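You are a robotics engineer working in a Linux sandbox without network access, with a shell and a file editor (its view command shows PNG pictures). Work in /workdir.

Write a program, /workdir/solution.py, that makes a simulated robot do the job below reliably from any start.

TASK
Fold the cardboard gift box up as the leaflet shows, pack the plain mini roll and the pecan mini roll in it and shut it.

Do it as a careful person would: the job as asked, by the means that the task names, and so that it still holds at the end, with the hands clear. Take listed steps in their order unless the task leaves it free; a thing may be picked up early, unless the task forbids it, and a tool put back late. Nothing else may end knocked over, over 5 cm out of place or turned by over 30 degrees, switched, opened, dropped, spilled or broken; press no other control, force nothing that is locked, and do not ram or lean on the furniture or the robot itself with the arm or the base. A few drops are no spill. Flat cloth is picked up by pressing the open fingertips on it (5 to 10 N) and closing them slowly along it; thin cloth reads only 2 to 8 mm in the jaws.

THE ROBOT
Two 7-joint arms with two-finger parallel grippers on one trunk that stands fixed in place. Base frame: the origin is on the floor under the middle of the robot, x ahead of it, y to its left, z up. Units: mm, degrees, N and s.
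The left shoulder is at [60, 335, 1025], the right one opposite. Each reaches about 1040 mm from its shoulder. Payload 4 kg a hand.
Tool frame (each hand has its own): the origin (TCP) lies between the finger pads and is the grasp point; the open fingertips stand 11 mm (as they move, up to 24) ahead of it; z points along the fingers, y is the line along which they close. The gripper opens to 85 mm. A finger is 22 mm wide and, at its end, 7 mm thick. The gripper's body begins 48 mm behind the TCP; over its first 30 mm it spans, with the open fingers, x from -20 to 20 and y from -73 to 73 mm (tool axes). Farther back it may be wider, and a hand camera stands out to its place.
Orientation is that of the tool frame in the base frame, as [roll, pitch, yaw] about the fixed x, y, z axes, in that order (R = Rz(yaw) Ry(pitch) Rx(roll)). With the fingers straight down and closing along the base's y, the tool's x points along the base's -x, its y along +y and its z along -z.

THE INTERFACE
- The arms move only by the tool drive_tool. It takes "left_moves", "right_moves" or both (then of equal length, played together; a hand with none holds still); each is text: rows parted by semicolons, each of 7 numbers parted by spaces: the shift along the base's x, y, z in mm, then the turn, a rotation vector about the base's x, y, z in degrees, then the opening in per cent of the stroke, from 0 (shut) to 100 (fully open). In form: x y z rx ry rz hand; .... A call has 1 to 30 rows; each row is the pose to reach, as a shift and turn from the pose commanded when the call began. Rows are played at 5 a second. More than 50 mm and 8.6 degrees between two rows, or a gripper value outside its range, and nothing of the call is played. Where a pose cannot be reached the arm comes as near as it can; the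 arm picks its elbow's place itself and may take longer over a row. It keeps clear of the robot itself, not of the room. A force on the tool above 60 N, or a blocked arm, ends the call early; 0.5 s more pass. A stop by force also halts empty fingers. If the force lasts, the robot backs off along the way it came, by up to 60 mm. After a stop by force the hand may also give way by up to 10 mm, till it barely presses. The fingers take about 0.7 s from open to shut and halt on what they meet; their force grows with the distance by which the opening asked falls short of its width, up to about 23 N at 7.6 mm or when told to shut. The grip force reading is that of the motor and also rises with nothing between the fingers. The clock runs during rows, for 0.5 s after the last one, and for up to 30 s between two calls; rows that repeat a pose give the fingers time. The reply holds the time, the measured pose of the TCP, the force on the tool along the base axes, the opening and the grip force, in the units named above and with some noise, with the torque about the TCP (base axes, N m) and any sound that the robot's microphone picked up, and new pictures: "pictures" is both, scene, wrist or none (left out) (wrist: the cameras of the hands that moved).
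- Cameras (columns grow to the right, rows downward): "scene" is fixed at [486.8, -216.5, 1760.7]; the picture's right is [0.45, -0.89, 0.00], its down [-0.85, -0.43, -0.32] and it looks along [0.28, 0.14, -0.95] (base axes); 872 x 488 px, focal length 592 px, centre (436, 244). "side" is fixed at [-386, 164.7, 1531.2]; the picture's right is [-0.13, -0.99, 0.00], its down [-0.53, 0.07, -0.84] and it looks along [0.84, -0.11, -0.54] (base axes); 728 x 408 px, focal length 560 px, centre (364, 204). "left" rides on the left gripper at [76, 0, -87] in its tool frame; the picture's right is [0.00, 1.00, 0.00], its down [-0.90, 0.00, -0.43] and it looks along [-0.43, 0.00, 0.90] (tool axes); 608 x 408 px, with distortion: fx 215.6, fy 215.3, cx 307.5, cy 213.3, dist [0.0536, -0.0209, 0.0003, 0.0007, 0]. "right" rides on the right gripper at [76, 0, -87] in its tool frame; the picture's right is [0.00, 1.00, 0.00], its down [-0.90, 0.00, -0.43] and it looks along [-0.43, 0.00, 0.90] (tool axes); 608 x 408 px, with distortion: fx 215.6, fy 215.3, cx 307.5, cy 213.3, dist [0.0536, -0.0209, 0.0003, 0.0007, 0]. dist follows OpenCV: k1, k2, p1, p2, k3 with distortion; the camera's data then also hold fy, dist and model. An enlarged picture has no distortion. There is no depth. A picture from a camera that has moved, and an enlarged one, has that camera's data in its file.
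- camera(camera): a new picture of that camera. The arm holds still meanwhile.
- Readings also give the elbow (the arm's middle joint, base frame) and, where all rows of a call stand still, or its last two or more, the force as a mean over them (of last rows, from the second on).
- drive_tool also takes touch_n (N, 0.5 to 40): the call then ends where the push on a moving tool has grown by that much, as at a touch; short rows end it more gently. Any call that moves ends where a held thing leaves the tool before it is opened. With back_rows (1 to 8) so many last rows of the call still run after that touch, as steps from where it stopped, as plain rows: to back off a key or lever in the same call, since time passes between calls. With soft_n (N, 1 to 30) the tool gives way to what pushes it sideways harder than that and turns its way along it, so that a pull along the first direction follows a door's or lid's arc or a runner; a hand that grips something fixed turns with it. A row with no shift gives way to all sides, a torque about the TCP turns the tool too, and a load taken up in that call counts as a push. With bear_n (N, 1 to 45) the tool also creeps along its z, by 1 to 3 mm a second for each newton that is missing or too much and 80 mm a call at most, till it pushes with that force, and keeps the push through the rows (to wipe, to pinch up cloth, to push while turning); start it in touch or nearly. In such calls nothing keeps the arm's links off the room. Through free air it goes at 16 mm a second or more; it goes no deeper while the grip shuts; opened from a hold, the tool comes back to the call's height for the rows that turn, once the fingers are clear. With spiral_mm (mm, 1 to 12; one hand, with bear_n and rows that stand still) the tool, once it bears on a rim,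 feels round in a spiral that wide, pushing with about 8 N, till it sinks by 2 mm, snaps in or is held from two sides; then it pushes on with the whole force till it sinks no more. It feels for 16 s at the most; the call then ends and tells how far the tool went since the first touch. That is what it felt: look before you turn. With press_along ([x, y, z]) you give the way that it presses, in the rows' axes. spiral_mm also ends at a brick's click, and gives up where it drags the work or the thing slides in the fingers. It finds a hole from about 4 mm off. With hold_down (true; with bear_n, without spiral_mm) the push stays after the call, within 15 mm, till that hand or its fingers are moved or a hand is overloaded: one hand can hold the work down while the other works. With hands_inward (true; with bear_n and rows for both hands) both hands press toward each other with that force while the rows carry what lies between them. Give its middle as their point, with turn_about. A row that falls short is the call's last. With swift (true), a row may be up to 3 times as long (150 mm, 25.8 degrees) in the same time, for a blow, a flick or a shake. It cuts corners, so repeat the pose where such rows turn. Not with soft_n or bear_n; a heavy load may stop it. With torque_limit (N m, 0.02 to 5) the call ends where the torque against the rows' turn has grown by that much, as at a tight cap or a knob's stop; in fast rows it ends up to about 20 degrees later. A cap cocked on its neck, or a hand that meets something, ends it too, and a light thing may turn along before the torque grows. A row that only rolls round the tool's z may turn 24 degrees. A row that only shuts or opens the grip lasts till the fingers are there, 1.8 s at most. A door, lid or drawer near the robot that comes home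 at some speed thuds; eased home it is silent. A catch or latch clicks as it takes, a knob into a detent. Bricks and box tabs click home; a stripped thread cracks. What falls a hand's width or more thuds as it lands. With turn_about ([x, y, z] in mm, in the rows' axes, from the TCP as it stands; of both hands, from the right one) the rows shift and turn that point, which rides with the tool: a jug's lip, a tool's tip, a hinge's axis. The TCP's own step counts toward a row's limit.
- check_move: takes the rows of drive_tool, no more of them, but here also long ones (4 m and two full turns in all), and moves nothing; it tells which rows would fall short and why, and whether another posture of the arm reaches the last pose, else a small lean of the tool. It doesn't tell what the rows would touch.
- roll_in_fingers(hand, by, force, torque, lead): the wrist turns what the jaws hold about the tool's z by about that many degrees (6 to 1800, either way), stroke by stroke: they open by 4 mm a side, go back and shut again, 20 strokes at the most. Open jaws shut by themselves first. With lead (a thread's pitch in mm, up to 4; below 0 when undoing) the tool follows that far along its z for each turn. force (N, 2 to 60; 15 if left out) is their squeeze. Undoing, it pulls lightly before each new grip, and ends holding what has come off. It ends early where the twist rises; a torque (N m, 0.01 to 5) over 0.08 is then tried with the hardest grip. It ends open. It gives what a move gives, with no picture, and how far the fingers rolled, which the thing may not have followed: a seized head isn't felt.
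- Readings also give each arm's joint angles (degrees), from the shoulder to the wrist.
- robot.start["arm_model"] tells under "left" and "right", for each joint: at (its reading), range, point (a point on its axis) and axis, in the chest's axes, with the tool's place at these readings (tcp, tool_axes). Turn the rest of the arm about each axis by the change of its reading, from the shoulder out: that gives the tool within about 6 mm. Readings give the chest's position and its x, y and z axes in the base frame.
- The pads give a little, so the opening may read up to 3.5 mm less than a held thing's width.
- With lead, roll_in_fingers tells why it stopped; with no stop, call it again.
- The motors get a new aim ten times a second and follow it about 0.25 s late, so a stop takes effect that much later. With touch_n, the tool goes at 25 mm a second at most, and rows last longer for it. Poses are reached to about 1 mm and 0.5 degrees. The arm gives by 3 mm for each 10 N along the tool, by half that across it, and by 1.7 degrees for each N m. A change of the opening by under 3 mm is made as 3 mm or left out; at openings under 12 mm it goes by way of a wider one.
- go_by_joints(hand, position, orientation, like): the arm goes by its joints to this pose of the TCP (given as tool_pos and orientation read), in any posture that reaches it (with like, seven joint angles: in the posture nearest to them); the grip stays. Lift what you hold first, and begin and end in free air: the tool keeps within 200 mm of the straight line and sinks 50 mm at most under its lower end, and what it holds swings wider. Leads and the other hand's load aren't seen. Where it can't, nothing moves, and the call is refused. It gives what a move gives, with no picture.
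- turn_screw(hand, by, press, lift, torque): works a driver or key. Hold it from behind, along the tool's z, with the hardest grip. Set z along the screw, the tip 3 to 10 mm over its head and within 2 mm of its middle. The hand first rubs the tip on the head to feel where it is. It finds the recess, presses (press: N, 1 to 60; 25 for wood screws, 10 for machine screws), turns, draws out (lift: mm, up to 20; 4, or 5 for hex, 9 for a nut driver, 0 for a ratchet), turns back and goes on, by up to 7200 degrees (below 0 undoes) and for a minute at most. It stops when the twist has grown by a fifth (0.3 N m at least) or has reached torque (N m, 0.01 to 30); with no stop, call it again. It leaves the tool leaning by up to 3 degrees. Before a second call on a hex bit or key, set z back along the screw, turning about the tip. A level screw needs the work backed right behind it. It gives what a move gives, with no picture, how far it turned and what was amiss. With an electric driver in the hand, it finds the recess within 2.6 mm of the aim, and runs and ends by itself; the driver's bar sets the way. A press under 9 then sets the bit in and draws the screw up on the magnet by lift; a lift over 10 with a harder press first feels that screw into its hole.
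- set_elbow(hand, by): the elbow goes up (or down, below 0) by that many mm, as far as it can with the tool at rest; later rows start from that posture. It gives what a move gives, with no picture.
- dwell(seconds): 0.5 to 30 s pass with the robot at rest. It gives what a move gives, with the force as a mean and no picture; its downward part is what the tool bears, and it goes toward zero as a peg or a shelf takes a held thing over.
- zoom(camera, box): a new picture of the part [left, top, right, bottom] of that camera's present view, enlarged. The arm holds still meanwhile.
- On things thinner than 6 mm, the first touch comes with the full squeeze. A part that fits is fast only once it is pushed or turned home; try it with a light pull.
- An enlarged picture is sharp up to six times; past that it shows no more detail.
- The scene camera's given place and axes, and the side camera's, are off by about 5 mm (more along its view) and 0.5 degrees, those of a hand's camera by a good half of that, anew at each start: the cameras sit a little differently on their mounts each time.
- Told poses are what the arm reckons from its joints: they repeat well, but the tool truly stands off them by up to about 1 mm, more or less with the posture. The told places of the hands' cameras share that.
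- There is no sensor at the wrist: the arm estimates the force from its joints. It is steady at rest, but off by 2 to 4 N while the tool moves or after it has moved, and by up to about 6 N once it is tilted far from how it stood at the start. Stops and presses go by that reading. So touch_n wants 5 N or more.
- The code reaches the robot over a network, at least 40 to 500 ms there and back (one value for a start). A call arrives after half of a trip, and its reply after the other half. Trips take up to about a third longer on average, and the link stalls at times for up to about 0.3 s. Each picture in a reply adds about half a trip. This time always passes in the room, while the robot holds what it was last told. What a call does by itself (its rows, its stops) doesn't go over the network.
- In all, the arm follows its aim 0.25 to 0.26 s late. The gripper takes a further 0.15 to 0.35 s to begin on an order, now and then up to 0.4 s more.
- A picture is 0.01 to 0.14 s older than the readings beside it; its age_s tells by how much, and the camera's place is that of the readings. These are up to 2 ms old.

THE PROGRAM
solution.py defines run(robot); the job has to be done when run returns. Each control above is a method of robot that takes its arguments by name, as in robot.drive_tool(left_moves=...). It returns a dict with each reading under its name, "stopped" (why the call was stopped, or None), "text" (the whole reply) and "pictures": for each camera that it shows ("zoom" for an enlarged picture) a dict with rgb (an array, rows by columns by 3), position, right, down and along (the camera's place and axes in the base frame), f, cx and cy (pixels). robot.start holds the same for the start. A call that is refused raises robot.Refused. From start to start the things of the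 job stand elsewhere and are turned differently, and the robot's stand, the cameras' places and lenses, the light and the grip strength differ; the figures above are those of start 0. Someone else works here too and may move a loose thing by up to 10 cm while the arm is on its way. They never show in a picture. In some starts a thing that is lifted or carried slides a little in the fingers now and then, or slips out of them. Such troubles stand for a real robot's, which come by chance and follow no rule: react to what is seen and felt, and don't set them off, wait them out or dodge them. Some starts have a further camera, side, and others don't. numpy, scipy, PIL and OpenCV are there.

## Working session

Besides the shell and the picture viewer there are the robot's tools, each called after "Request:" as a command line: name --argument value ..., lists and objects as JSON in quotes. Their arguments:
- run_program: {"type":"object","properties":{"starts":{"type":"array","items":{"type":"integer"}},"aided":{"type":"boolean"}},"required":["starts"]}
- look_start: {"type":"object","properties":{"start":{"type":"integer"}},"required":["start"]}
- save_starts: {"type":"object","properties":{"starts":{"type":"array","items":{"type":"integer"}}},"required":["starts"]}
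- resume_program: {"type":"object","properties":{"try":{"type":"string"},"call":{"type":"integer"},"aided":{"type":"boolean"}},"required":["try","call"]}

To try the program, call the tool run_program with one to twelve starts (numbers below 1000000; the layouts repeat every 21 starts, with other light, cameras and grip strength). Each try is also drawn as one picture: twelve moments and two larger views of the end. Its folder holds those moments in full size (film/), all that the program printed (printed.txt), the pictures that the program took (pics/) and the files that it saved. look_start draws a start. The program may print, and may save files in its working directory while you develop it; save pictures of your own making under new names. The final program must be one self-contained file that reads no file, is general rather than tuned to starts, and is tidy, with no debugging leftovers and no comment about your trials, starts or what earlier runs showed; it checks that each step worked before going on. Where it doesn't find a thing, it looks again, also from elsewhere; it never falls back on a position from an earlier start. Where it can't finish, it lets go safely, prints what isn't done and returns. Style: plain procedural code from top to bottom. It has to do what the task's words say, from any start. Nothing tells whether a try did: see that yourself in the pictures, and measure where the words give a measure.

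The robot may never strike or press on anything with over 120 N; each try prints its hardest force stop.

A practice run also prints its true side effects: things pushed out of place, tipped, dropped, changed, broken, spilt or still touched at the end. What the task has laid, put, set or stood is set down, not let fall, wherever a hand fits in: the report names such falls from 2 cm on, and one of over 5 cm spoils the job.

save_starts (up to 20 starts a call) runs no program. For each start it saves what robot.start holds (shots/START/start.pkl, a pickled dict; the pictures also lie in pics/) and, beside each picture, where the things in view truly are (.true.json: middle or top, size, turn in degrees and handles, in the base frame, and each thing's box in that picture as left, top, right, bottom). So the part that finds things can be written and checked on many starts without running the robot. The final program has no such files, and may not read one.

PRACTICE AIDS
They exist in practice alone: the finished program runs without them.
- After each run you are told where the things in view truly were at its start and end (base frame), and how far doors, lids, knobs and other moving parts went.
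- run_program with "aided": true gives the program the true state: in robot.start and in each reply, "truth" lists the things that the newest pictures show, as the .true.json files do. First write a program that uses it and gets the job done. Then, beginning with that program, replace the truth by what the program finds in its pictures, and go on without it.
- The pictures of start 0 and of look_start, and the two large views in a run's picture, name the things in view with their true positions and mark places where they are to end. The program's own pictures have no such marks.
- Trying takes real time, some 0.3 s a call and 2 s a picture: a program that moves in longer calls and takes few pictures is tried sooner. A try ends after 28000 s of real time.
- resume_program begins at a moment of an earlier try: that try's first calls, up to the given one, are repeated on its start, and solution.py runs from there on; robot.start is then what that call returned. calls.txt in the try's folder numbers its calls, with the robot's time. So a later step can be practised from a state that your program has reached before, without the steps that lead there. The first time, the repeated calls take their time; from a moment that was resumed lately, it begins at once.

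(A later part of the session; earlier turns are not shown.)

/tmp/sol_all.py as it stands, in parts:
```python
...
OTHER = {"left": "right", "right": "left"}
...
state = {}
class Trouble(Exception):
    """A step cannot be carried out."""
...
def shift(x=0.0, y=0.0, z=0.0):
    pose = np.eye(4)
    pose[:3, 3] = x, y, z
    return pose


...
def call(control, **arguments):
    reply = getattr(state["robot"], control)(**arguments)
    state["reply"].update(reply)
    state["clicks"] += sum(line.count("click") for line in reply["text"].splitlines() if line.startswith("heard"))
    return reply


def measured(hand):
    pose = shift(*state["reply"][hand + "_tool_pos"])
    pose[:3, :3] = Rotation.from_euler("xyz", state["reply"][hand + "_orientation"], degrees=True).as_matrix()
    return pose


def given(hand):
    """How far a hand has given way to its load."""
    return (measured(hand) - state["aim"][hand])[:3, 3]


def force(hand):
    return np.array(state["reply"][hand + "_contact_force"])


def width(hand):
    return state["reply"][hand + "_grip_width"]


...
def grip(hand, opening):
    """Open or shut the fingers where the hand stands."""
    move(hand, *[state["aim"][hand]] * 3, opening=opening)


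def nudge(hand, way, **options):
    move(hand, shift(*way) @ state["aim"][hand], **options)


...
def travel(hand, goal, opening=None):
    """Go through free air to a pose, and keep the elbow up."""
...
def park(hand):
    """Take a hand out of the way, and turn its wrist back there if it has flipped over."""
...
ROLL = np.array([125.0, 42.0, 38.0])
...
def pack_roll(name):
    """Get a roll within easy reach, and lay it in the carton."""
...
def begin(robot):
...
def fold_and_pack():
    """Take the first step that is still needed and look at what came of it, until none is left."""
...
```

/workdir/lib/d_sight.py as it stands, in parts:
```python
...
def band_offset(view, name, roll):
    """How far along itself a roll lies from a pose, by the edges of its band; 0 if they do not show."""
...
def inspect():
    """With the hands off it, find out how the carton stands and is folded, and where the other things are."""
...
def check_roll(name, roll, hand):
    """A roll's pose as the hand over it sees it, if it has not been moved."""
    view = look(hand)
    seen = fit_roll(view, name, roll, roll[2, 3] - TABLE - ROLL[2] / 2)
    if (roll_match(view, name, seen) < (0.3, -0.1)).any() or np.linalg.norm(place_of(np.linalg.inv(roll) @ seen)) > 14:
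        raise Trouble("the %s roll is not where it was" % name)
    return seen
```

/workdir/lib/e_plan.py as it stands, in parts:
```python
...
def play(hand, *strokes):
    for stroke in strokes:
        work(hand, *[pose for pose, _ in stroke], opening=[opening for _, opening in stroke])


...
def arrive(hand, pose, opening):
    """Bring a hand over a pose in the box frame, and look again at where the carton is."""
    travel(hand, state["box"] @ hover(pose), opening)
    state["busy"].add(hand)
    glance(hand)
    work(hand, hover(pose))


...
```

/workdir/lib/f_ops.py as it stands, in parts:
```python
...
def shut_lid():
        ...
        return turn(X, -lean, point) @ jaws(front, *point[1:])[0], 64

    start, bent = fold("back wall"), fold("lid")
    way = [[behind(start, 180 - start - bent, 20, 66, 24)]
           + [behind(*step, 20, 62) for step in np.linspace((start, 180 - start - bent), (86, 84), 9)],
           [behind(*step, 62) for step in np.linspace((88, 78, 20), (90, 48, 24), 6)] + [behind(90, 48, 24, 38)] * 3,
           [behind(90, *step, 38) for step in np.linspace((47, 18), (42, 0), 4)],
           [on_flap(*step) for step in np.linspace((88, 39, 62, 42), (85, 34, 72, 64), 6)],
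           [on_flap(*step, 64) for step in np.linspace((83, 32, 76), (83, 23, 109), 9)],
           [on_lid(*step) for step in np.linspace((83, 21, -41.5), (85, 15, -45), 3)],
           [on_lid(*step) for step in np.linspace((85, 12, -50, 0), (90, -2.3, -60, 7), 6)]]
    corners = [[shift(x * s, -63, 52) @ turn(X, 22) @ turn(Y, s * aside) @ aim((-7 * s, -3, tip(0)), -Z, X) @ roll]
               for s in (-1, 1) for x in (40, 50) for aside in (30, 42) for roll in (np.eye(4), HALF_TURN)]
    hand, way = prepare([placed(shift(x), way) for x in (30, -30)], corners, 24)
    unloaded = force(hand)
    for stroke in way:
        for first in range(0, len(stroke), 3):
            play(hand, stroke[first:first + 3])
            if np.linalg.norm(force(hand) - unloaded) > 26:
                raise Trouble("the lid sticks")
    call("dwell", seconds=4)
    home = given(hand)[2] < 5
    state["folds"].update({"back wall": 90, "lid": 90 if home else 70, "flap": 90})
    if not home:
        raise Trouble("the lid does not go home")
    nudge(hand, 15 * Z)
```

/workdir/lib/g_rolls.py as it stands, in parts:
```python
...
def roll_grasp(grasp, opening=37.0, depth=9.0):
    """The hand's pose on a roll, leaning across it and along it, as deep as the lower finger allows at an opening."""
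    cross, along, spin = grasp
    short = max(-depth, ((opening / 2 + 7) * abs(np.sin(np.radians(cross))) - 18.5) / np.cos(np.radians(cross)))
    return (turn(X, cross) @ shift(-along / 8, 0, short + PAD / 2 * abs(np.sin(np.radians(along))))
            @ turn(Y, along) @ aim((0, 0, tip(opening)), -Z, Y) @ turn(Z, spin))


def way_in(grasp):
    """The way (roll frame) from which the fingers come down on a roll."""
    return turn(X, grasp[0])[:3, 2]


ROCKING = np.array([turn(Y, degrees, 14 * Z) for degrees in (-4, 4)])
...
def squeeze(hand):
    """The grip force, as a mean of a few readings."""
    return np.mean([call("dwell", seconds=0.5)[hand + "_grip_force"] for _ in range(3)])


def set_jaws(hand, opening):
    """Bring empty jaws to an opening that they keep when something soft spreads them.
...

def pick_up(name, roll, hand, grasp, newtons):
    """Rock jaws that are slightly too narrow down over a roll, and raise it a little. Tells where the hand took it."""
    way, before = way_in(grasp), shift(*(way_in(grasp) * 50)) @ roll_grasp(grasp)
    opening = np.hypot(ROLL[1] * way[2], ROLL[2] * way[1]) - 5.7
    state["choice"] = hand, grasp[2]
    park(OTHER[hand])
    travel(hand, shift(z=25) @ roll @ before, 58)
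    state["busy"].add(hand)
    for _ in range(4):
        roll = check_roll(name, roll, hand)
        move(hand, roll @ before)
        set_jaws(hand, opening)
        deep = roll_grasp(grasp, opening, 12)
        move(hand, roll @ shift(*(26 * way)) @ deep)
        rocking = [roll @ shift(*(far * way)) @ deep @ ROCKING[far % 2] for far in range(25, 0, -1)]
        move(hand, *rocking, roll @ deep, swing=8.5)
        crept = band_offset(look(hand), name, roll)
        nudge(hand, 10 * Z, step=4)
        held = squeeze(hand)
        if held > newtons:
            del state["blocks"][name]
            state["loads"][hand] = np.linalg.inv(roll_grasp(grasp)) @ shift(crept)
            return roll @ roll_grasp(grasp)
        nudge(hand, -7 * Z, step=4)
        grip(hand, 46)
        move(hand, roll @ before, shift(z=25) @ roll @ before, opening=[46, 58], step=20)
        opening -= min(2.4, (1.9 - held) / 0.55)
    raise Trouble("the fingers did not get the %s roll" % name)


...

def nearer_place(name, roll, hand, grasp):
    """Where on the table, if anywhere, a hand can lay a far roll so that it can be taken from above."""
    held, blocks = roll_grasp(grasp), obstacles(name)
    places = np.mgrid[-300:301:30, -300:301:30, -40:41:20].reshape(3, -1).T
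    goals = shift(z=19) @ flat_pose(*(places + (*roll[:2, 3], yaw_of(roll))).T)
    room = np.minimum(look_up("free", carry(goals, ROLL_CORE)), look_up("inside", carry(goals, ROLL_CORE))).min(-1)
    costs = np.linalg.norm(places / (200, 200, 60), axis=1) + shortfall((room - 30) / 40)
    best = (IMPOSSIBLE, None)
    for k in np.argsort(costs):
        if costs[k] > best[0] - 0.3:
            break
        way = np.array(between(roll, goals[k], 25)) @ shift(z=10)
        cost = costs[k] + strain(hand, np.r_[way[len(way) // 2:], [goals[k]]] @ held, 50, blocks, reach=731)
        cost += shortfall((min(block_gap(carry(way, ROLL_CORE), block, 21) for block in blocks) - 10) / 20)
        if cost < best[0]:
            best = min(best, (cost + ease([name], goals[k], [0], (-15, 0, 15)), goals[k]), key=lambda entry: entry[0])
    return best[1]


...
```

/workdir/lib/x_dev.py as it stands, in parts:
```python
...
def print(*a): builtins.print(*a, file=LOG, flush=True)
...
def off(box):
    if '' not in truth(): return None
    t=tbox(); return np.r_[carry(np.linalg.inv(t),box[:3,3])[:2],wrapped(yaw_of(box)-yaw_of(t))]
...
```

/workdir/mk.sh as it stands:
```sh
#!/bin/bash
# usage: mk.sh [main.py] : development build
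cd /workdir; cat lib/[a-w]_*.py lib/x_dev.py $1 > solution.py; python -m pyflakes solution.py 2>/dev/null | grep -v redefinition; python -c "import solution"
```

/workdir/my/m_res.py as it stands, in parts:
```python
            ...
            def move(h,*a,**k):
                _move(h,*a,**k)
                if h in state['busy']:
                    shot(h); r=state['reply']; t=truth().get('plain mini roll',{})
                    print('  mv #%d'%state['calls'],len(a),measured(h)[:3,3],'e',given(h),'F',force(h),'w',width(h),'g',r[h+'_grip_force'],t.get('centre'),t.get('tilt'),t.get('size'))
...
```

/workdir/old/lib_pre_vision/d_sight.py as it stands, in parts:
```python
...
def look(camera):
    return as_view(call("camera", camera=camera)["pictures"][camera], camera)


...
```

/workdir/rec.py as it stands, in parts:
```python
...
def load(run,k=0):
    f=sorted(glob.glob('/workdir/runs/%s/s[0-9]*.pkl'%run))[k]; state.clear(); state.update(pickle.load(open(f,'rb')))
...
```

```bash
cd /workdir; grep -n "def check_roll" -A22 lib/*.py; grep -n "def band_offset" -A26 lib/*.py; grep -n "^ROLL" lib/*.py; grep -h "squeeze" runs/09*/log.txt | awk '{print $2}' | sort -n | uniq -c
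```

```text
lib/d_sight.py:438:def check_roll(name, roll, hand):
lib/d_sight.py-439-    """A roll's pose as the hand over it sees it, if it has not been moved."""
lib/d_sight.py-440-    view = look(hand)
lib/d_sight.py-441-    seen = fit_roll(view, name, roll, roll[2, 3] - TABLE - ROLL[2] / 2)
lib/d_sight.py-442-    if (roll_match(view, name, seen) < (0.3, -0.1)).any() or np.linalg.norm(place_of(np.linalg.inv(roll) @ seen)) > 14:
lib/d_sight.py-443-        raise Trouble("the %s roll is not where it was" % name)
lib/d_sight.py-444-    return seen
lib/d_sight.py:272:def band_offset(view, name, roll):
lib/d_sight.py-273-    """How far along itself a roll lies from a pose, by the edges of its band; 0 if they do not show."""
lib/d_sight.py-274-    places, offsets = np.arange(-42, 42.1, 0.5), np.arange(-16, 16.1, 0.5)
lib/d_sight.py-275-    top = carry(roll, [[(x, y, ROLL[2] / 2 - 1) for x in places] for y in (-8, 0, 8)])
lib/d_sight.py-276-    cake = np.clip((sample(view["tint"], project(view, top)[0]).mean(0) @ (1, -1) - 0.9) / 0.25, -1, 1)
lib/d_sight.py-277-    past_edge = abs(places - offsets[:, None]) - BANDS[name][1]
lib/d_sight.py-278-    contrast = (np.sign(past_edge) * (abs(past_edge) < 10)) @ cake / 40
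lib/d_sight.py-279-    return offsets[contrast.argmax()] if contrast.max() > 1.3 else 0.0
lib/d_sight.py-280-
lib/d_sight.py-281-
lib/d_sight.py-282-def spot_roll(view, name):
lib/d_sight.py-283-    """The pose of a roll that a view shows anywhere on the table, or None."""
lib/d_sight.py-284-    pixels = project(view, MAP + ROLL[2] * Z)[0]
lib/d_sight.py-285-    band, cake = (cv2.blur(sample(mark, pixels), (3, 3)) for mark in roll_marks(view, name))
lib/d_sight.py-286-    spots = MAP[(band > 0) & (distance_to(cake > 0.2) < 30) & (state["inside"] > 0)][:1500]
lib/d_sight.py-287-    if not len(spots):
lib/d_sight.py-288-        return None
lib/d_sight.py-289-    poses = np.concatenate([flat_pose(*spots[:, :2].T, yaw) for yaw in range(0, 180, 10)])
lib/d_sight.py-290-    middle, *ends = (sample(mark, cells(carry(poses, [(x, y, 0) for x in places for y in (-9, 0, 9)]))).mean(1)
lib/d_sight.py-291-                     for mark, places in ((band, (-6, 6)), (cake, (-50, -38, -26)), (cake, (26, 38, 50))))
lib/d_sight.py-292-    roll = fit_roll(view, name, poses[np.argmax(middle + np.min(ends, 0) + np.mean(ends, 0))], BOARD)
lib/d_sight.py-293-    beside = carry(roll, [(x, y, -ROLL[2] / 2) for x in range(-50, 51, 10) for y in (-27, 27)])
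lib/d_sight.py-294-    if in_tray(roll):
lib/d_sight.py-295-        roll = fit_roll(view, name, roll, CARD)
lib/d_sight.py-296-    elif np.mean(sample(view["blue"], project(view, beside)[0][None]) < -0.2) < 0.75:
lib/d_sight.py-297-        roll = fit_roll(view, name, roll, 0)
lib/d_sight.py-298-    around = carry(roll, [(x, y, 0) for x in range(-75, 76, 25) for y in ((-12, 12) if abs(x) > 60 else (-32, 32))])
lib/b_box.py:36:ROLLED_OVER = {"front wall": 90, "wall top": 86, "inner wall": 94, "left side": 89.5, "right side": 89.5}
lib/c_room.py:107:ROLL = np.array([125.0, 42.0, 38.0])
lib/c_room.py:108:ROLL_CORE = np.array([(x, 0, 0) for x in (-42, 0, 42)], float)
      1 1.1
      4 1.6
      7 1.7
      1 1.8
      8 1.9
     14 2.0
      6 2.1
      5 2.2
      2 2.3
      4 2.4
      2 2.5
      1 2.7
```

```bash
cd /workdir; python - <<'E'
import re
p='lib/g_rolls.py'; s=open(p).read()
old=s[s.index('def pick_up('):s.index('def nearer_place(')]
new='''def rock_down(hand, deep, way):
    """Rock the jaws down to a pose, never aiming far ahead of them, so that they hardly push. Tells if they arrive."""
    far = 26
    move(hand, shift(*(far * way)) @ deep)
    for _ in range(22):
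        left = (measured(hand) - deep)[:3, 3] @ way
        if left < 2.7:
            return True
        steps = np.linspace(far, max(0, left - 3.3), 9)
        far = steps[-1]
        move(hand, *[shift(*(step * way)) @ deep @ ROCKING[k % 2] for k, step in enumerate(steps[1:])],
             shift(*(far * way)) @ deep, swing=8.5)
    return False


def pick_up(name, roll, hand, grasp, newtons):
    """Work jaws that are slightly too narrow down over a roll, and raise it a little. Tells where the hand took it."""
    way, before = way_in(grasp), shift(*(way_in(grasp) * 50)) @ roll_grasp(grasp)
    opening = np.hypot(ROLL[1] * way[2], ROLL[2] * way[1]) - 5.7
    state["choice"] = hand, grasp[2]
    park(OTHER[hand])
    travel(hand, shift(z=25) @ roll @ before, 58)
    state["busy"].add(hand)
    for attempt in range(5):
        roll = check_roll(name, roll, hand)
        move(hand, roll @ before)
        set_jaws(hand, opening)
        if rock_down(hand, roll @ roll_grasp(grasp, opening, 12), roll[:3, :3] @ way):
            crept = band_offset(look(hand), name, roll)
            move(hand, shift(z=7) @ roll @ roll_grasp(grasp), step=4)
            if squeeze(hand) > newtons:
                del state["blocks"][name]
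                state["loads"][hand] = np.linalg.inv(roll_grasp(grasp)) @ shift(crept)
                return roll @ roll_grasp(grasp)
            nudge(hand, -7 * Z, step=4)
            opening -= 1.2 if attempt else 0.6
        else:
            opening += 1
        grip(hand, 46)
        move(hand, roll @ before, shift(z=25) @ roll @ before, opening=[46, 58], step=20)
    raise Trouble("the fingers did not get the %s roll" % name)


def set_down(name, hand, pose, loose, opening, way):
    """Lower a roll till it rests, as far as a pose at most, and draw the fingers off."""
    if squeeze(hand) < 0.45:
        del state["loads"][hand]
        raise Trouble("the %s roll slipped out" % name)
    for rise in (12, 9, 6, 3, 0):
        move(hand, shift(z=rise) @ pose, step=20)
        if given(hand)[2] > 2.2:
            break
    move(hand, *[shift(z=rise) @ loose] * 3, opening=opening)
    del state["loads"][hand]
    nudge(hand, 55 * way, step=15)


'''
s=s.replace(old,new); open(p,'w').write(s)
p='lib/f_ops.py'; s=open(p).read()
s=s.replace('(83, 23, 109), 9)','(83, 23, 116), 9)').replace('np.linspace((83, 21, -41.5), (85, 15, -45), 3)','np.linspace((83, 21, -39), (85, 15, -44), 3)')
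old=s[s.index('    unloaded = force(hand)\n    for stroke in way:'):]
new='''    unloaded = force(hand)
    state["folds"].update({"back wall": 38, "lid": 32, "flap": 55})
    for stroke in way:
        for first in range(0, len(stroke), 3):
            play(hand, stroke[first:first + 3])
            if np.linalg.norm(force(hand) - unloaded) > 26:
                raise Trouble("the lid sticks")
    call("dwell", seconds=4)
    if given(hand)[2] > 5:
        raise Trouble("the lid does not go home")
    state["folds"].update({"back wall": 90, "lid": 90, "flap": 90})
    nudge(hand, 15 * Z)
'''
s=s.replace(old,new); open(p,'w').write(s)
E
grep -n "def let_go" -A14 lib/*.py; grep -n "def withdraw" -A22 lib/*.py; grep -n "def inspect" -A50 lib/d_sight.py; grep -n "def work" -A14 lib/*.py;  grep -n "def play" -A14 lib/e_plan.py; grep -n "def obstacles" -A14 lib/*.py; cut -c1-220 runs/102_start139/log.txt | tail -30
```

```text
lib/e_plan.py:280:def let_go():
lib/e_plan.py-281-    """Take both hands off the carton, the holding one last."""
lib/e_plan.py-282-    for hand in sorted(HANDS, key=lambda hand: (hand not in state["busy"], hand == state["holder"])):
lib/e_plan.py-283-        withdraw(hand)
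lib/e_plan.py:268:def withdraw(hand):
lib/e_plan.py-269-    """Raise a hand until its fingertips are over the carton's top, and park it."""
lib/e_plan.py-270-    lack = TABLE + carton_top() + 25 - carry(state["aim"][hand], (0, 0, tip(0)))[2]
lib/e_plan.py-271-    if lack > 0 and hand in state["busy"]:
lib/e_plan.py-272-        with suppress(Trouble):
lib/e_plan.py-273-            nudge(hand, lack * Z)
lib/e_plan.py-274-    state["busy"].discard(hand)
lib/e_plan.py-275-    if hand == state["holder"]:
lib/e_plan.py-276-        state["holder"] = None
lib/e_plan.py-277-    park(hand)
lib/e_plan.py-278-
lib/e_plan.py-279-
lib/e_plan.py-280-def let_go():
lib/e_plan.py-281-    """Take both hands off the carton, the holding one last."""
lib/e_plan.py-282-    for hand in sorted(HANDS, key=lambda hand: (hand not in state["busy"], hand == state["holder"])):
lib/e_plan.py-283-        withdraw(hand)
381:def inspect():
382-    """With the hands off it, find out how the carton stands and is folded, and where the other things are."""
383-    closes = []
384-    for _ in range(4):
385-        let_go()
386-        scene = look("scene")
387-        box = seek_carton([scene]) if displaced([scene], state["box"]) else state["box"]
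388-        rim = rim_points(state["folds"], 30)
389-        closes.append(look_at(carry(box, (rim.min(0) + rim.max(0)) / 2), 300, unlike=closes[-1:], wide=box[:3, 1]))
390-        if recognise(scene, closes[-1]):
391-            map_things([scene])
392-            map_rolls([closes[-1], scene] if locked(state["folds"]) else [scene])
393-            return
394-    raise Trouble("the carton is not to be recognised")
395-
396-
397-def glance(hand):
398-    """Correct the carton's pose by a hand's camera, and make sure that it has not been moved."""
399-    views = [look(hand), look("scene")]
400-    slack = 1 if hand in state["loads"] else 4
401-    box = fit_carton(views[:1], state["box"], state["folds"], doubts(state["folds"], 3), slack)[0]
402-    if displaced(views, box):
403-        raise Trouble("the carton is not where it was")
404-    state["box"] = box
405-
406-
407-def find_roll(name):
408-    """Look for a roll from afar and then from close by."""
409-    for view in table_views():
410-        roll = spot_roll(view, name)
411-        if roll is not None:
412-            roll = spot_roll(look_at(roll[:3, 3], 230), name)
413-        if roll is not None:
414-            note_roll(name, roll)
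415-            return roll
416-    raise Trouble("the %s roll is not to be found" % name)
417-
418-
419-def find_board(*guesses):
420-    """The pose of the serving board, near one of some guesses."""
421-    views = []
422-    for _ in range(3):
423-        view = look_at(np.mean(guesses, 0)[:3, 3], 320, unlike=views[-1:], wide=guesses[0][:3, 0])
424-        ground = floor_plan(view)[1] & (painted(view["clear"].shape, *hulls(view, state["box"], state["folds"])) == 0)
425-        weights = np.minimum(not_table(view), ground)
426-
427-        def shape(place):
428-            return hull(view, carry(flat_pose(*place), BOARD_TOP))
429-
430-        area, place = max((refine(lambda place: covered(weights, shape(place)), place_of(guess), (24, 24, 8), 5)
431-                           for guess in guesses), key=lambda fit: fit[0])
lib/e_plan.py:200:def work(hand, *poses, **options):
lib/e_plan.py-201-    """Move a hand through poses given in the box frame."""
lib/e_plan.py-202-    move(hand, *[state["box"] @ pose for pose in poses], **options)
lib/e_plan.py-203-
lib/e_plan.py-204-
lib/e_plan.py-205-def play(hand, *strokes):
lib/e_plan.py-206-    for stroke in strokes:
lib/e_plan.py-207-        work(hand, *[pose for pose, _ in stroke], opening=[opening for _, opening in stroke])
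lib/e_plan.py-208-
lib/e_plan.py-209-
lib/e_plan.py-210-def pinch(hand, what):
lib/e_plan.py-211-    """Shut the fingers, and make sure that there is card between them."""
lib/e_plan.py-212-    grip(hand, 0)
lib/e_plan.py-213-    if width(hand) < 1.2:
lib/e_plan.py-214-        raise Trouble("the fingers missed " + what)
205:def play(hand, *strokes):
206-    for stroke in strokes:
207-        work(hand, *[pose for pose, _ in stroke], opening=[opening for _, opening in stroke])
208-
209-
210-def pinch(hand, what):
211-    """Shut the fingers, and make sure that there is card between them."""
212-    grip(hand, 0)
213-    if width(hand) < 1.2:
214-        raise Trouble("the fingers missed " + what)
215-
216-
217-def arrive(hand, pose, opening):
218-    """Bring a hand over a pose in the box frame, and look again at where the carton is."""
219-    travel(hand, state["box"] @ hover(pose), opening)
lib/b_box.py:72:def obstacles(*besides):
lib/b_box.py-73-    """Blocks round all that stands in the room, besides some things."""
lib/b_box.py-74-    blocks = [block for name, block in state["blocks"].items() if name not in besides]
lib/b_box.py-75-    return blocks + (carton_blocks() if "box" in state and "carton" not in besides else [])
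PLAN 0.0 right 1
  glance l [ 1.3  0.2 -0.2]
press #801 | l[ 62. -74.  68.] e[-0.6  0.8 13.5] F[ 8.9 -1.4 25.3] w0.0 | r[-123.  655.  320.] e[0.5 0.2 0.2] F[ 0.3 -0.2  0.5] w43.2 | box[-1. -0.  1.] y0 t0 RFE=90 WT=93 FW=89 IW=86 RS=90 LFE=90 RBE=86 LS=90 BW=39 LBE=
  glance r [-0.4 -2.9 -0.2]
stroke #808 | r[-30. 152. 124.] e[ 0.2 -0.3  0.1] F[0.2 0.  1.3] w62.4 | l[ 63. -71.  68.] e[-1.3  0.4 13.7] F[ 7.2 -1.3 25. ] w0.0 | box[-0.  3.  1.] y0 t0 FL=58 LW=100 BW=44
stroke #810 | r[-30. 104. 160.] e[-0.3 -0.3  0.1] F[-0.8  1.6 -0.9] w62.4 | l[ 63. -71.  68.] e[-1.4 -0.  13.3] F[ 6.9 -1.9 24.5] w0.0 | box[-0.  3.  2.] y0 t0 LID=3 RBE=88 BW=63
stroke #812 | r[-30.  51. 175.] e[ 0.2 -0.5  0.2] F[-1.   1.6  0.7] w62.4 | l[ 63. -72.  68.] e[-1.5 -0.4 13.3] F[ 6.4 -2.2 23.2] w0.0 | box[-0.  3.  2.] y0 t1 LID=5 RBE=89 LBE=89
stroke #814 | r[-30.  33. 175.] e[ 0.2 -0.4 -0. ] F[-0.1  2.1  0.8] w62.4 | l[ 63. -72.  68.] e[-1.5 -0.3 13.3] F[ 5.9 -2.2 22.8] w0.0 | box[-0.  3.  2.] y0 t1
stroke #816 | r[-30.   2. 169.] e[ 0.2 -0.4  0.3] F[0.3 2.5 2.3] w62.4 | l[ 63. -72.  68.] e[-1.7 -0.5 13.5] F[ 5.5 -2.7 22.4] w0.0 | box[-0.  3.  2.] y0 t1 LID=23
stroke #818 | r[-30. -24. 153.] e[ 0.3  0.3 -0. ] F[0.1 1.4 0.9] w62.4 | l[ 63. -72.  68.] e[-1.7 -0.6 13.5] F[ 4.2 -3.6 21.6] w0.0 | box[-0.  3.  3.] y0 t1 LID=42
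stroke #820 | r[-30. -11. 152.] e[-0.4  0.1  0.3] F[-1.4 -0.4  1.8] w38.7 | l[ 63. -73.  68.] e[-2.  -1.9 13.1] F[ 4.3 -3.4 21.8] w0.0 | box[-1.  3.  4.] y0 t2
stroke #822 | r[-30. -25. 144.] e[-0.1 -0.3  1.2] F[1.2 1.9 2.5] w38.7 | l[ 63. -72.  68.] e[-2.1 -0.6 13.2] F[ 3.9 -1.7 20.9] w0.0 | box[-1.  3.  2.] y0 t1 LID=46
stroke #824 | r[-30. -30. 141.] e[ 0.2 -1.2  1.6] F[0.8 0.6 1. ] w38.7 | l[ 63. -72.  68.] e[-2.2 -0.2 13.2] F[ 3.6 -0.9 20.4] w0.0 | box[-1.  3.  1.] y0 t0 FL=60 LID=47
stroke #826 | r[-29. -25. 128.] e[ 0.6 -0.6  0.5] F[-0.4 -1.4  1.3] w51.2 | l[ 63. -72.  68.] e[-2.2 -0.2 13.2] F[ 4.8 -1.5 21.8] w0.0 | box[-1.  3.  1.] y0 t0 FL=72 LID=49
stroke #828 | r[-30. -18. 117.] e[-0.1 -0.5  0.9] F[-0.5 -0.8  1.1] w64.3 | l[ 63. -72.  68.] e[-2.2 -0.2 13.1] F[ 4.8 -1.6 21.7] w0.0 | box[-1.  3.  1.] y0 t0 FL=82
stroke #830 | r[-30. -16. 105.] e[ 0.  -1.   1.8] F[-0.7 -1.2  4. ] w65.3 | l[ 63. -72.  68.] e[-2.2 -0.2 13.1] F[ 4.6 -1.6 21.5] w0.0 | box[-1.  3.  1.] y0 t0 FL=89 LID=55
stroke #832 | r[-30. -14.  96.] e[ 0.  -1.7  2.8] F[ 0.2 -4.2  5.7] w65.9 | l[ 62. -72.  68.] e[-2.3 -0.3 13.1] F[ 4.5 -1.7 21.5] w0.0 | box[-1.  3.  1.] y0 t0 FL=86 LID=68
stroke #834 | r[-30.  -9.  88.] e[-0.1 -1.5  2.8] F[-1.  -4.4  3.8] w68.0 | l[ 62. -72.  67.] e[-2.3 -0.3 13. ] F[ 4.5 -1.7 21.3] w0.0 | box[-1.  3.  1.] y0 t0 LID=71 FL=99
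stroke #836 | r[-30. -13.  85.] e[-0.1 -0.5  3.5] F[-1.2  1.1  7.6] w67.2 | l[ 62. -72.  67.] e[-2.3 -0.3 13. ] F[ 4.3 -1.5 21.1] w0.0 | box[-1.  3.  1.] y0 t0 LID=75 FL=91
    STOP stopped in row 3 (right hand): the held thing left the tool; the commanded pose is now the measured 
stroke #840 | r[-30. -19.  85.] e[-0.3  2.3  8.7] F[ 2.  9. 17.] w70.4 | l[ 62. -72.  67.] e[-2.7 -1.1 12.7] F[ 5.7 -4.  21.8] w0.0 | box[-1.  3.  1.] y0 t0 FL=97 LID=69
stroke #842 | r[-35. -21.  78.] e[-5.1  5.1  7. ] F[-1.1 14.6 15.4] w77.1 | l[ 62. -74.  67.] e[-3.  -2.7 12.5] F[ 3.6 -5.3 20.9] w0.0 | box[-6. -3.  1.] y4 t0
Could not the lid does not go home
SEEN #860 [581.  55. 156.] [ 1.7 -0.8 -0.3] WT 86/93 IW 94/86 BW 5/38 LID 70/31 FL 90/54 LW 95/100 RW 92/98 ('plain', array([ 2., 37., -0.])) ('pecan', array([ -2., -18.,  -0.]))
== shut the lid
```

```bash
cd /workdir; grep -n "def recognise" -B48 -A42 lib/d_sight.py | sed -n 1,140p; cat > my/m_res.py <<'E'

def run(robot):
    t=robot.start['time']; s,calls={1217:(127,554),1478:(139,791),1189:(145,637)}[min((1217,1478,1189),key=lambda k:abs(k-t))]
    begin(robot,calls); aim_,op=state['aim'],state['opening']
    state.update(pickle.load(open('/workdir/my/s%d.pkl'%s,'rb'))); state.update(aim=aim_,opening=op,calls=calls,said={})
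    try:
        if s==139:
            fold_and_pack()
        else:
            global move
            _move=move
            def move(h,*a,**k):
                _move(h,*a,**k)
                if h in state['busy']:
                    r=state['reply']
                    print('  mv #%d'%state['calls'],len(a),measured(h)[:3,3],'e',given(h),'F',force(h),'w',width(h),'g',r[h+'_grip_force'])
            pack_roll('plain'); inspect(); pack_roll('pecan'); inspect()
    except Trouble as e: print('TROUBLE',e)
E
./mk.sh my/m_res.py
```

```text
165-
166-
167-def agreement(view, box, folds):
168-    """The share of the silhouette that a view bears out, of the part about which it tells anything."""
169-    _, pixels, normals = silhouette(view, box, folds)
170-    gap = max(3.5, 3 / grain(view))
171-    inner, outer = sample(evidence(view), np.array([pixels - gap * normals, pixels + gap * normals]))
172-    right, wrong = (outer < -0.5) & (inner > 0), (inner < -0.5) | (outer > 0.5)
173-    return right.sum() / (right.sum() + wrong.sum() + 3)
174-
175-
176-def fit_carton(views, box, folds, doubts, slack=20, cameras=()):
177-    """Fit the carton's silhouette to views: its pose, the folds that are in doubt by so many degrees, and the
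178-    errors of some cameras."""
179-    start = np.r_[place_of(box), [folds.get(name, 0) for name in doubts], [0] * 6 * len(cameras)]
180-    spread = np.r_[slack, slack, slack / 3, list(doubts.values()), [3, 3, 4, 0.35, 0.35, 0.35] * len(cameras)]
181-
182-    def unpack(values):
183-        errors = dict(zip(cameras, values[3 + len(doubts):].reshape(-1, 6)))
184-        return (flat_pose(*values[:3]), {**folds, **dict(zip(doubts, values[3:]))},
185-                [corrected(view, errors[view["camera"]]) for view in views] if cameras else views, errors)
186-
187-    def misses(values, matches):
188-        box, folds, views, _ = unpack(values)
189-        points = edges_at(box, folds)
190-        return np.concatenate([((project(view, points[chosen])[0] - found) * normals).sum(1)
191-                               for view, (chosen, found, normals) in zip(views, matches)])
192-
193-    values = start
194-    for reach in (14, 10, 7, 5, 4, 3):
195-        now = unpack(values)
196-        matches = [match_edges(view, *now[:2], reach) for view in now[2]]
197-        for _ in range(2):
198-            errors = misses(values, matches)
199-            slopes = np.column_stack([(misses(values + step, matches) - errors) * 100
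200-                                      for step in np.eye(len(start)) / 100])
201-            weighted = slopes.T / (1 + (4 * errors / reach) ** 2) / 9
202-            values = values - np.linalg.solve(weighted @ slopes + np.diag(spread ** -2.0),
203-                                              weighted @ errors + (values - start) / spread ** 2)
204-    return unpack(values)
205-
206-
207-def doubts(folds, degrees):
208-    """How far each fold may be off; those of a locked tray, and those not yet made, hardly at all."""
209-    return {name: degrees if abs(folds.get(name, 0)) > 8 and not (locked(folds) and name in TRAY) else 1
210-            for name in PANELS if name != "base"}
211-
212-
213:def recognise(scene, close):
214-    """Work out from two views how the carton stands and is folded. Tells whether they bear that out."""
215-    views, boxes, fits = [scene, close], [state["box"]], []
216-    if displaced(views, state["box"]):
217-        boxes += list(seek_carton(views) @ np.array([shift(y=y) for y in (0, -30, 30)]))
218-    for box in boxes:
219-        box = fit_carton([close], box, state["folds"], doubts(state["folds"], 4), slack=4)[0]
220-        folds = scan_folds(views, box)
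221-        fits.append(fit_carton([close], box, folds, doubts(folds, 8))[:2])
222-    box, folds = max(fits, key=lambda fit: merit(views, *fit))
223-    sure = agreement(close, box, folds) > 0.8
224-    state.update(box=box, folds=folds if sure else state["folds"])
225-    return sure
226-
227-
228-# ---------------------------------------------------------------- finding the rolls
229-# A roll's frame lies at its middle, with x along it.
230-
231-# Each roll's paper band: its tint and half its width.
232-BANDS = {"plain": ((0.25, -0.29), 16), "pecan": ((0.0, -0.62), 14)}
233-BOARD = 8.0
234-BOARD_TOP = np.array([(x, y, BOARD) for x in range(-160, 161, 40) for y in (-35, 35)])
235-SKIN_X, SKIN_ANGLE = (part.ravel() for part in np.meshgrid(np.arange(-61, 62, 2), np.radians(np.arange(0, 360, 10))))
236-SKIN_NORMALS = np.c_[0 * SKIN_X, np.cos(SKIN_ANGLE), np.sin(SKIN_ANGLE)]
237-SKIN = SKIN_NORMALS * ROLL / 2 + np.outer(SKIN_X, X)
238-
239-
240-def roll_marks(view, name):
241-    """For each pixel, from -1 to 1: how like a roll's band (with its white print) it is, and how like its cake.
242-
243-    The cake's pale underside, which has the colour of the board, counts a little.
244-    """
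245-    if name not in view:
246-        like = {kind: np.clip((0.22 - np.linalg.norm(view["tint"] - tint, axis=2)) / 0.08, -1, 1)
247-                for kind, (tint, _) in BANDS.items()}
248-        band = np.maximum(like[name], np.minimum(like["plain"], 0))
249-        cake = np.interp(view["tint"] @ (1, -1), (0.6, 0.82, 1.2, 1.5), (-1, 0.3, 0.3, 1))
250-        view[name] = [(mark * (view["clear"] > 0.99)).astype(np.float32) for mark in (band, cake)]
251-    return view[name]
252-
253-
254-def roll_match(view, name, roll):
255-    """How well a roll's band and its cake, each 1 at best, are seen where a pose puts them."""
```

Request:
resume_program --try "100_start145" --call 637 --aided true

```text
start 145: the program ran to its end; ended at 1408 s after 124 calls; force stops 0; side effects: none; picture: runs/105_start145/film.png
truly, at the start (base frame, mm): cardboard gift box middle [697.0, 270.0, 741.0], turned 47.0 degrees; plain mini roll middle [659.0, -273.0, 767.0], turned 98.0 degrees; cardboard gift box inside top [695.0, 271.0, 743.0], turned 47.0 degrees; pecan mini roll middle [636.0, -115.0, 767.0], turned 98.0 degrees; cardboard gift box left back ear middle [560.0, 248.0, 741.0], turned to 0.0 degrees (shut 90.0, open 0.0); cardboard gift box left lid wing middle [505.0, 313.0, 741.0], turned to 0.0 degrees (shut 90.0, open 0.0); cardboard gift box back wall middle [633.0, 328.0, 741.0], turned to -0.0 degrees (shut 90.0, open 0.0); cardboard gift box lid middle [573.0, 383.0, 741.0], turned to -0.0 degrees (shut 90.0, open 0.0); cardboard gift box left side middle [623.0, 190.0, 741.0], turned to 0.0 degrees (shut 90.0, open 0.0); cardboard gift box lid flap middle [517.0, 435.0, 741.0], turned to -0.0 degrees (shut 90.0, open 0.0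); cardboard gift box right lid wing middle [637.0, 457.0, 741.0], turned to 0.0 degrees (shut 90.0, open 0.0); cardboard gift box right back ear middle [707.0, 408.0, 741.0], turned to 0.0 degrees (shut 90.0, open 0.0); cardboard gift box left front ear middle [688.0, 131.0, 741.0], turned to 0.0 degrees (shut 90.0, open 0.0); cardboard gift box front wall middle [760.0, 212.0, 741.0], turned to -0.0 degrees (shut 90.0, open 0.0); cardboard gift box right side middle [770.0, 350.0, 741.0], turned to -0.0 degrees (shut 90.0, open 0.0); cardboard gift box wall top middle [781.0, 193.0, 741.0], turned to -0.0 degrees (shut 90.0, open 0.0)
truly, at the end (base frame, mm): cardboard gift box middle [674.0, 148.0, 741.0], turned 45.0 degrees; plain mini roll middle [648.0, 175.0, 762.0], turned 45.0 degrees; cardboard gift box inside top [673.0, 149.0, 743.0], turned 45.0 degrees; pecan mini roll middle [688.0, 136.0, 762.0], turned -136.0 degrees; cardboard gift box lid flap middle [543.0, 279.0, 864.0], turned to 58.0 degrees (shut 90.0, open 0.0); cardboard gift box right lid wing middle [632.0, 297.0, 823.0], turned to 101.0 degrees (shut 90.0, open 0.0); cardboard gift box lid middle [572.0, 250.0, 808.0], turned to 0.6 degrees (shut 90.0, open 0.0); cardboard gift box left lid wing middle [524.0, 189.0, 824.0], turned to 97.9 degrees (shut 90.0, open 0.0); cardboard gift box right back ear middle [671.0, 231.0, 766.0], turned to 85.6 degrees (shut 90.0, open 0.0); cardboard gift box right side middle [733.0, 208.0, 766.0], turned to 89.7 degrees (shut 90.0, open 0.0); cardboard gift box back wall middle [617.0, 205.0, 757.0], turned to 38.7 degrees (shut 90.0, open 0.0); cardboard gift box wall top middle [715.0, 107.0, 790.0], turned to 90.8 degrees (shut 90.0, open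 0.0); cardboard gift box left back ear middle [591.0, 151.0, 766.0], turned to 85.4 degrees (shut 90.0, open 0.0); cardboard gift box inner wall middle [713.0, 110.0, 766.0], turned to 88.4 degrees (shut 90.0, open 0.0); cardboard gift box front wall middle [718.0, 105.0, 766.0], turned to 89.4 degrees (shut 90.0, open 0.0); cardboard gift box left side middle [615.0, 89.0, 766.0], turned to 89.5 degrees (shut 90.0, open 0.0)
truly, parts that move: cardboard gift box left back ear turns from 90 (shut) to 0 (open) degrees: 0 at the start, 0 to 86.8 on the way, 85.4 at the end; cardboard gift box left lid wing turns from 90 (shut) to 0 (open) degrees: 0 at the start, 0 to 98 on the way, 97.9 at the end; cardboard gift box back wall turns from 90 (shut) to 0 (open) degrees: -0 at the start, -0 to 39.5 on the way, 38.7 at the end; cardboard gift box lid turns from 90 (shut) to 0 (open) degrees: -0 at the start, -0 to 0.6 on the way, 0.6 at the end; cardboard gift box left side turns from 90 (shut) to 0 (open) degrees: 0 at the start, 0 to 89.5 on the way, 89.5 at the end; cardboard gift box lid flap turns from 90 (shut) to 0 (open) degrees: -0 at the start, -0 to 58 on the way, 58 at the end; cardboard gift box right lid wing turns from 90 (shut) to 0 (open) degrees: 0 at the start, 0 to 101 on the way, 101 at the end; cardboard gift box right back ear turns from 90 (shut) to 0 (open) degrees: 0 at the start, 0 to 86.8 on the way, 85.6 at the end
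```

```bash
cd /workdir; d=$(ls -d runs/*_start145 | tail -1); echo $d; cut -c1-200 $d/log.txt
```

```text
runs/105_start145
  find plain [ 659. -273.   98.] 767.0 [0. 0. 0. 0. 0.]
DIRECT ('right', (0, -30, 180))
PLAN 0.2 right 0
  check plain [ 0.5 -0.1  0.   0.   0. ]
  mv #651 1 [ 660.2 -280.2  832.5] e [ 0.2 -0.4 -0.3] F [ 1.7 -0.5 -1.2] w 58.1 g 0.0
  mv #652 3 [ 660.2 -280.2  832.4] e [ 0.2 -0.4 -0.4] F [ 1.8 -0.7 -1. ] w 36.1 g 0.0
  mv #653 3 [ 660.2 -280.2  832.4] e [ 0.2 -0.4 -0.4] F [ 1.7 -0.6 -1.2] w 36.1 g 0.1
  mv #654 1 [ 660.1 -280.3  805.8] e [ 0.1 -0.4 -0.1] F [ 2.4 -0.2  0. ] w 36.1 g 0.1
  mv #655 9 [ 660.4 -280.3  802.5] e [ 0.4 -0.4  0. ] F [ 1.6 -0.8 -1.2] w 36.1 g 0.0
  mv #656 9 [ 660.5 -280.3  798.3] e [ 0.5 -0.4 -0.9] F [ 1.1  0.1 -0.9] w 36.1 g 0.7
  mv #657 9 [ 660.6 -279.5  796. ] e [0.6 0.4 1. ] F [1.9 1.4 1.5] w 36.5 g 1.6
  mv #658 9 [ 660.8 -280.7  794.2] e [ 0.8 -0.8  1.5] F [ 2.1 -1.8  3.2] w 37.2 g 3.0
  mv #659 9 [ 660.6 -279.   793.1] e [0.6 0.9 2.2] F [2.  0.5 4.9] w 37.2 g 4.6
  mv #660 9 [ 661.  -280.5  792.2] e [ 1.  -0.6  2.4] F [ 1.1 -0.9  5.5] w 37.6 g 4.3
  mv #661 9 [ 661.2 -279.   792.3] e [1.2 0.9 3.4] F [2.7 1.2 7.3] w 37.6 g 5.1
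  mv #662 9 [ 661.  -278.6  792.1] e [1.  1.3 3.1] F [1.7 0.3 7.7] w 37.6 g 5.2
  mv #663 9 [ 660.9 -279.2  792. ] e [0.9 0.7 3.2] F [1.5 0.3 6.9] w 37.6 g 5.4
  mv #664 9 [ 661.  -279.8  792. ] e [1.  0.1 3.3] F [2.  0.3 7.5] w 37.6 g 5.6
  mv #665 9 [ 659.8 -280.3  788.9] e [-0.2 -0.4  0.2] F [ 2.1 -0.4  3. ] w 36.9 g 2.8
  mv #666 9 [ 659.4 -279.1  785.9] e [-0.6  0.8  0.3] F [ 2.  -0.8 -1.9] w 36.9 g 3.1
  mv #667 9 [ 659.9 -280.3  782.2] e [-0.1 -0.4 -0.4] F [ 1.9 -1.3 -3.1] w 36.9 g 3.3
   crept -1.0 [ 1.6  0.6 -1.  -1.   1. ]
  mv #669 1 [ 659.9 -280.2  789.1] e [-0.1 -0.4 -0.7] F [ 0.8 -0.5 -3.4] w 36.9 g 2.6
   squeeze 2.3 36.9
  mv #673 1 [ 659.9 -280.5  847.4] e [-0.1 -0.7 -0.4] F [ 1.2 -0.6 -3.1] w 36.9 g 2.5
  mv #674 10 [686.1 124.1 850.7] e [ 0.1 -1.  -0.1] F [ 2.5 -0.7 -2. ] w 36.9 g 2.5
  glance r [-0.3 -1.1  0.3]
   crept 1.0 [ 1.2  0.7 -1.1 -0.5  0. ]
  mv #678 1 [644.  169.7 851.5] e [0.  1.9 0.7] F [ 3.7 -1.9 -0.8] w 36.9 g 2.9
   squeeze 2.3 36.9
  mv #682 1 [644.6 169.  790.9] e [0.6 1.2 0.1] F [ 2.  -0.4 -1. ] w 36.9 g 2.6
  mv #683 1 [644.2 169.1 788. ] e [0.2 1.3 0.2] F [ 2.6 -0.3 -0.5] w 36.9 g 2.5
  mv #684 1 [644.5 169.2 784.9] e [0.5 1.4 0.1] F [ 2.8 -1.4 -0.1] w 36.9 g 2.6
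  mv #685 1 [644.5 169.5 782.5] e [0.5 1.7 0.7] F [ 2.8 -0.8 -0.6] w 36.9 g 2.4
  mv #686 1 [644.2 169.2 778.6] e [ 0.2  1.4 -0.2] F [ 1.7 -1.  -1. ] w 36.9 g 2.6
  mv #687 3 [644.5 169.8 779.5] e [0.5 2.  0.7] F [ 2.4 -1.  -0.9] w 43.7 g 0.0
  mv #688 1 [644.  169.3 834.7] e [0.  1.5 0.9] F [ 2.3  0.  -2. ] w 43.7 g 0.0
  mv #689 1 [643.  169.1 930.2] e [-1.   1.3  0.6] F [ 1.  -0.8 -1.8] w 43.7 g 0.0
SEEN #695 [673. 148.  45.] [-1.  -1.   0.3] WT 86/91 IW 94/88 ('plain', array([ 0., 36.,  0.]))
== pack the pecan roll
  find pecan [ 638. -132.   98.] 767.0 [0.6 0.4 0.  0.5 0. ]
DIRECT ('left', (0, 15, 0))
PLAN 0.0 left 0
  check pecan [-0.9  0.6  0.  -0.5  0. ]
  mv #708 1 [ 638.1 -129.9  833.7] e [0.1 0.2 1.3] F [ 0.3 -0.5 -0.4] w 58.1 g 0.7
  mv #709 3 [ 636.8 -130.4  831. ] e [-1.2 -0.3 -1.4] F [ 0.4  0.8 -1.9] w 36.1 g 0.1
  mv #710 3 [ 636.9 -130.2  831. ] e [-1.1 -0.1 -1.4] F [ 0.3  0.9 -2. ] w 36.1 g 0.0
  mv #711 1 [ 636.6 -130.4  804.7] e [-1.4 -0.3 -0.7] F [-0.1 -0.8 -1.7] w 36.1 g 0.0
  mv #712 9 [ 637.6 -129.4  799.5] e [-0.4  0.7 -1.9] F [ 1.6 -0.4 -2.1] w 36.1 g 0.1
  mv #713 9 [ 637.2 -131.   796.8] e [-0.8 -0.9  0.6] F [ 0.3 -0.4  0.7] w 36.5 g 1.1
  mv #714 9 [ 637.3 -130.1  794.8] e [-0.7  0.   1.3] F [-0.2 -0.7  2. ] w 36.9 g 1.8
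  mv #715 9 [ 637.1 -130.6  793.7] e [-0.9 -0.5  2.2] F [-0.7 -0.2  4.5] w 37.2 g 3.1
  mv #716 9 [ 637.9 -130.4  793.4] e [-0.1 -0.3  3. ] F [-2.   0.2  4.3] w 37.2 g 2.9
  mv #717 9 [ 637.6 -130.5  793. ] e [-0.4 -0.4  2.9] F [-0.7 -1.   4.6] w 37.2 g 3.8
  mv #718 9 [ 637.7 -130.6  793. ] e [-0.3 -0.5  3.3] F [-1.3 -0.5  3.8] w 37.2 g 3.9
  mv #719 9 [ 637.7 -130.6  793.1] e [-0.3 -0.5  3.4] F [-0.6 -1.2  4.5] w 37.2 g 3.5
  mv #720 9 [ 638.  -130.6  792.9] e [ 0.  -0.5  3.1] F [-2.1 -0.3  4.3] w 37.6 g 3.6
  mv #721 9 [ 637.6 -130.5  793. ] e [-0.4 -0.4  3.4] F [-0.6 -0.6  5.6] w 37.2 g 4.2
  mv #722 9 [ 637.5 -130.7  793.1] e [-0.5 -0.6  3.4] F [0.2 0.  5.2] w 37.2 g 3.1
  mv #723 9 [ 637.5 -130.7  793.2] e [-0.5 -0.6  3.4] F [-1.2 -0.7  4.4] w 37.2 g 3.4
  mv #724 9 [ 637.6 -130.5  793.2] e [-0.4 -0.4  3.3] F [-0.4  0.4  4.4] w 37.2 g 3.6
  mv #725 9 [ 637.6 -130.5  793.1] e [-0.4 -0.4  3.2] F [-1.  -0.2  4.4] w 37.2 g 3.5
  mv #726 9 [ 637.8 -130.4  792.7] e [-0.2 -0.3  2.9] F [-0.2 -1.4  3.5] w 37.6 g 4.4
  mv #727 9 [ 637.4 -130.9  792.8] e [-0.6 -0.8  3.4] F [-1.7 -1.1  5.1] w 37.6 g 3.5
  mv #728 9 [ 637.3 -130.7  792.8] e [-0.7 -0.6  3.3] F [-1.5  0.9  5.7] w 37.6 g 3.9
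  mv #729 9 [ 637.4 -129.8  788.9] e [-0.6  0.3 -0.6] F [-0.4  0.3  2.3] w 36.9 g 2.3
  mv #730 9 [ 636.6 -130.5  785. ] e [-1.4 -0.4 -0.6] F [ 0.  -0.3  1.2] w 36.9 g 2.9
  mv #731 9 [ 635.9 -130.7  780.7] e [-2.1 -0.6 -1. ] F [ 0.5 -1.2 -0.5] w 36.9 g 2.4
   crept 3.0 [-0.2 -1.1  0.   0.5  0. ]
  mv #733 1 [ 636.6 -130.1  787.9] e [-1.4  0.  -1.5] F [ 0.7 -0.9 -2.1] w 36.9 g 2.5
   squeeze 2.2 36.9
  mv #737 1 [ 636.7 -129.8  846.3] e [-1.3  0.3 -1.1] F [ 0.1 -0.6 -2.4] w 36.9 g 2.5
  mv #738 10 [667.9  21.4 848.3] e [ 0.8 -0.2 -0.4] F [-0.1 -0.8 -1.8] w 36.9 g 2.5
  mv #740 7 [688.7 127.8 849.7] e [ 0.3  0.2 -0.7] F [ 0.4 -0.7 -3.3] w 36.9 g 2.8
  glance l [-1.3 -1.   0.4]
   crept 2.5 [ 2.2  0.5 -0.3  0.4  6. ]
  mv #745 1 [686.3 136.4 850. ] e [-0.6  0.4 -0.4] F [ 0.  -1.1 -3.3] w 36.9 g 1.9
   squeeze 2.3 36.9
  mv #749 1 [687.1 136.5 789.8] e [ 0.2  0.5 -0.6] F [-0.2 -0.6 -1.7] w 36.9 g 1.7
  mv #750 1 [686.7 136.3 787.1] e [-0.2  0.3 -0.3] F [ 0.3 -0.1 -1.7] w 36.9 g 2.1
  mv #751 1 [686.9 136.3 784.4] e [0.  0.3 0. ] F [ 0.3 -0.1 -2.3] w 36.9 g 2.3
  mv #752 1 [687.2 136.4 782. ] e [0.3 0.4 0.6] F [ 0.3 -0.3 -1.8] w 36.9 g 2.1
  mv #753 1 [687.  136.3 778.2] e [ 0.1  0.3 -0.2] F [ 0.3  0.  -0.8] w 36.9 g 2.2
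  mv #754 3 [687.1 136.3 778.3] e [ 0.2  0.3 -0.1] F [ 0.7 -0.1 -0.4] w 43.7 g 0.0
  mv #755 1 [686.6 136.  833.8] e [-0.3 -0.   0.4] F [ 0.6 -2.2 -2.5] w 43.7 g 0.1
  mv #756 1 [686.4 136.3 930.7] e [-0.5  0.3  0.3] F [-0.2 -0.1 -2.2] w 43.7 g 0.0
SEEN #761 [674. 147.  45.] [-0.8 -0.7  0. ] WT 86/91 IW 94/88 ('plain', array([ 0., 39., -0.])) ('pecan', array([  2., -18.,  -1.]))
== shut the lid
```

```bash
cd /workdir; python - <<'E'
p='lib/g_rolls.py'; s=open(p).read()
s=s.replace('''    for _ in range(22):
        left = (measured(hand) - deep)[:3, 3] @ way
        if left < 2.7:
            return True
        steps = np.linspace(far, max(0, left - 3.3), 9)
''','''    for lead in np.clip(np.arange(24) / 4 + 2.5, 3.5, 5.3):
        left = (measured(hand) - deep)[:3, 3] @ way
        if left < 3.3:
            return True
        steps = np.linspace(far, max(1, left - lead), 9)
''')
open(p,'w').write(s)
E
./mk.sh my/m_res.py
```

```text
(no output)
```

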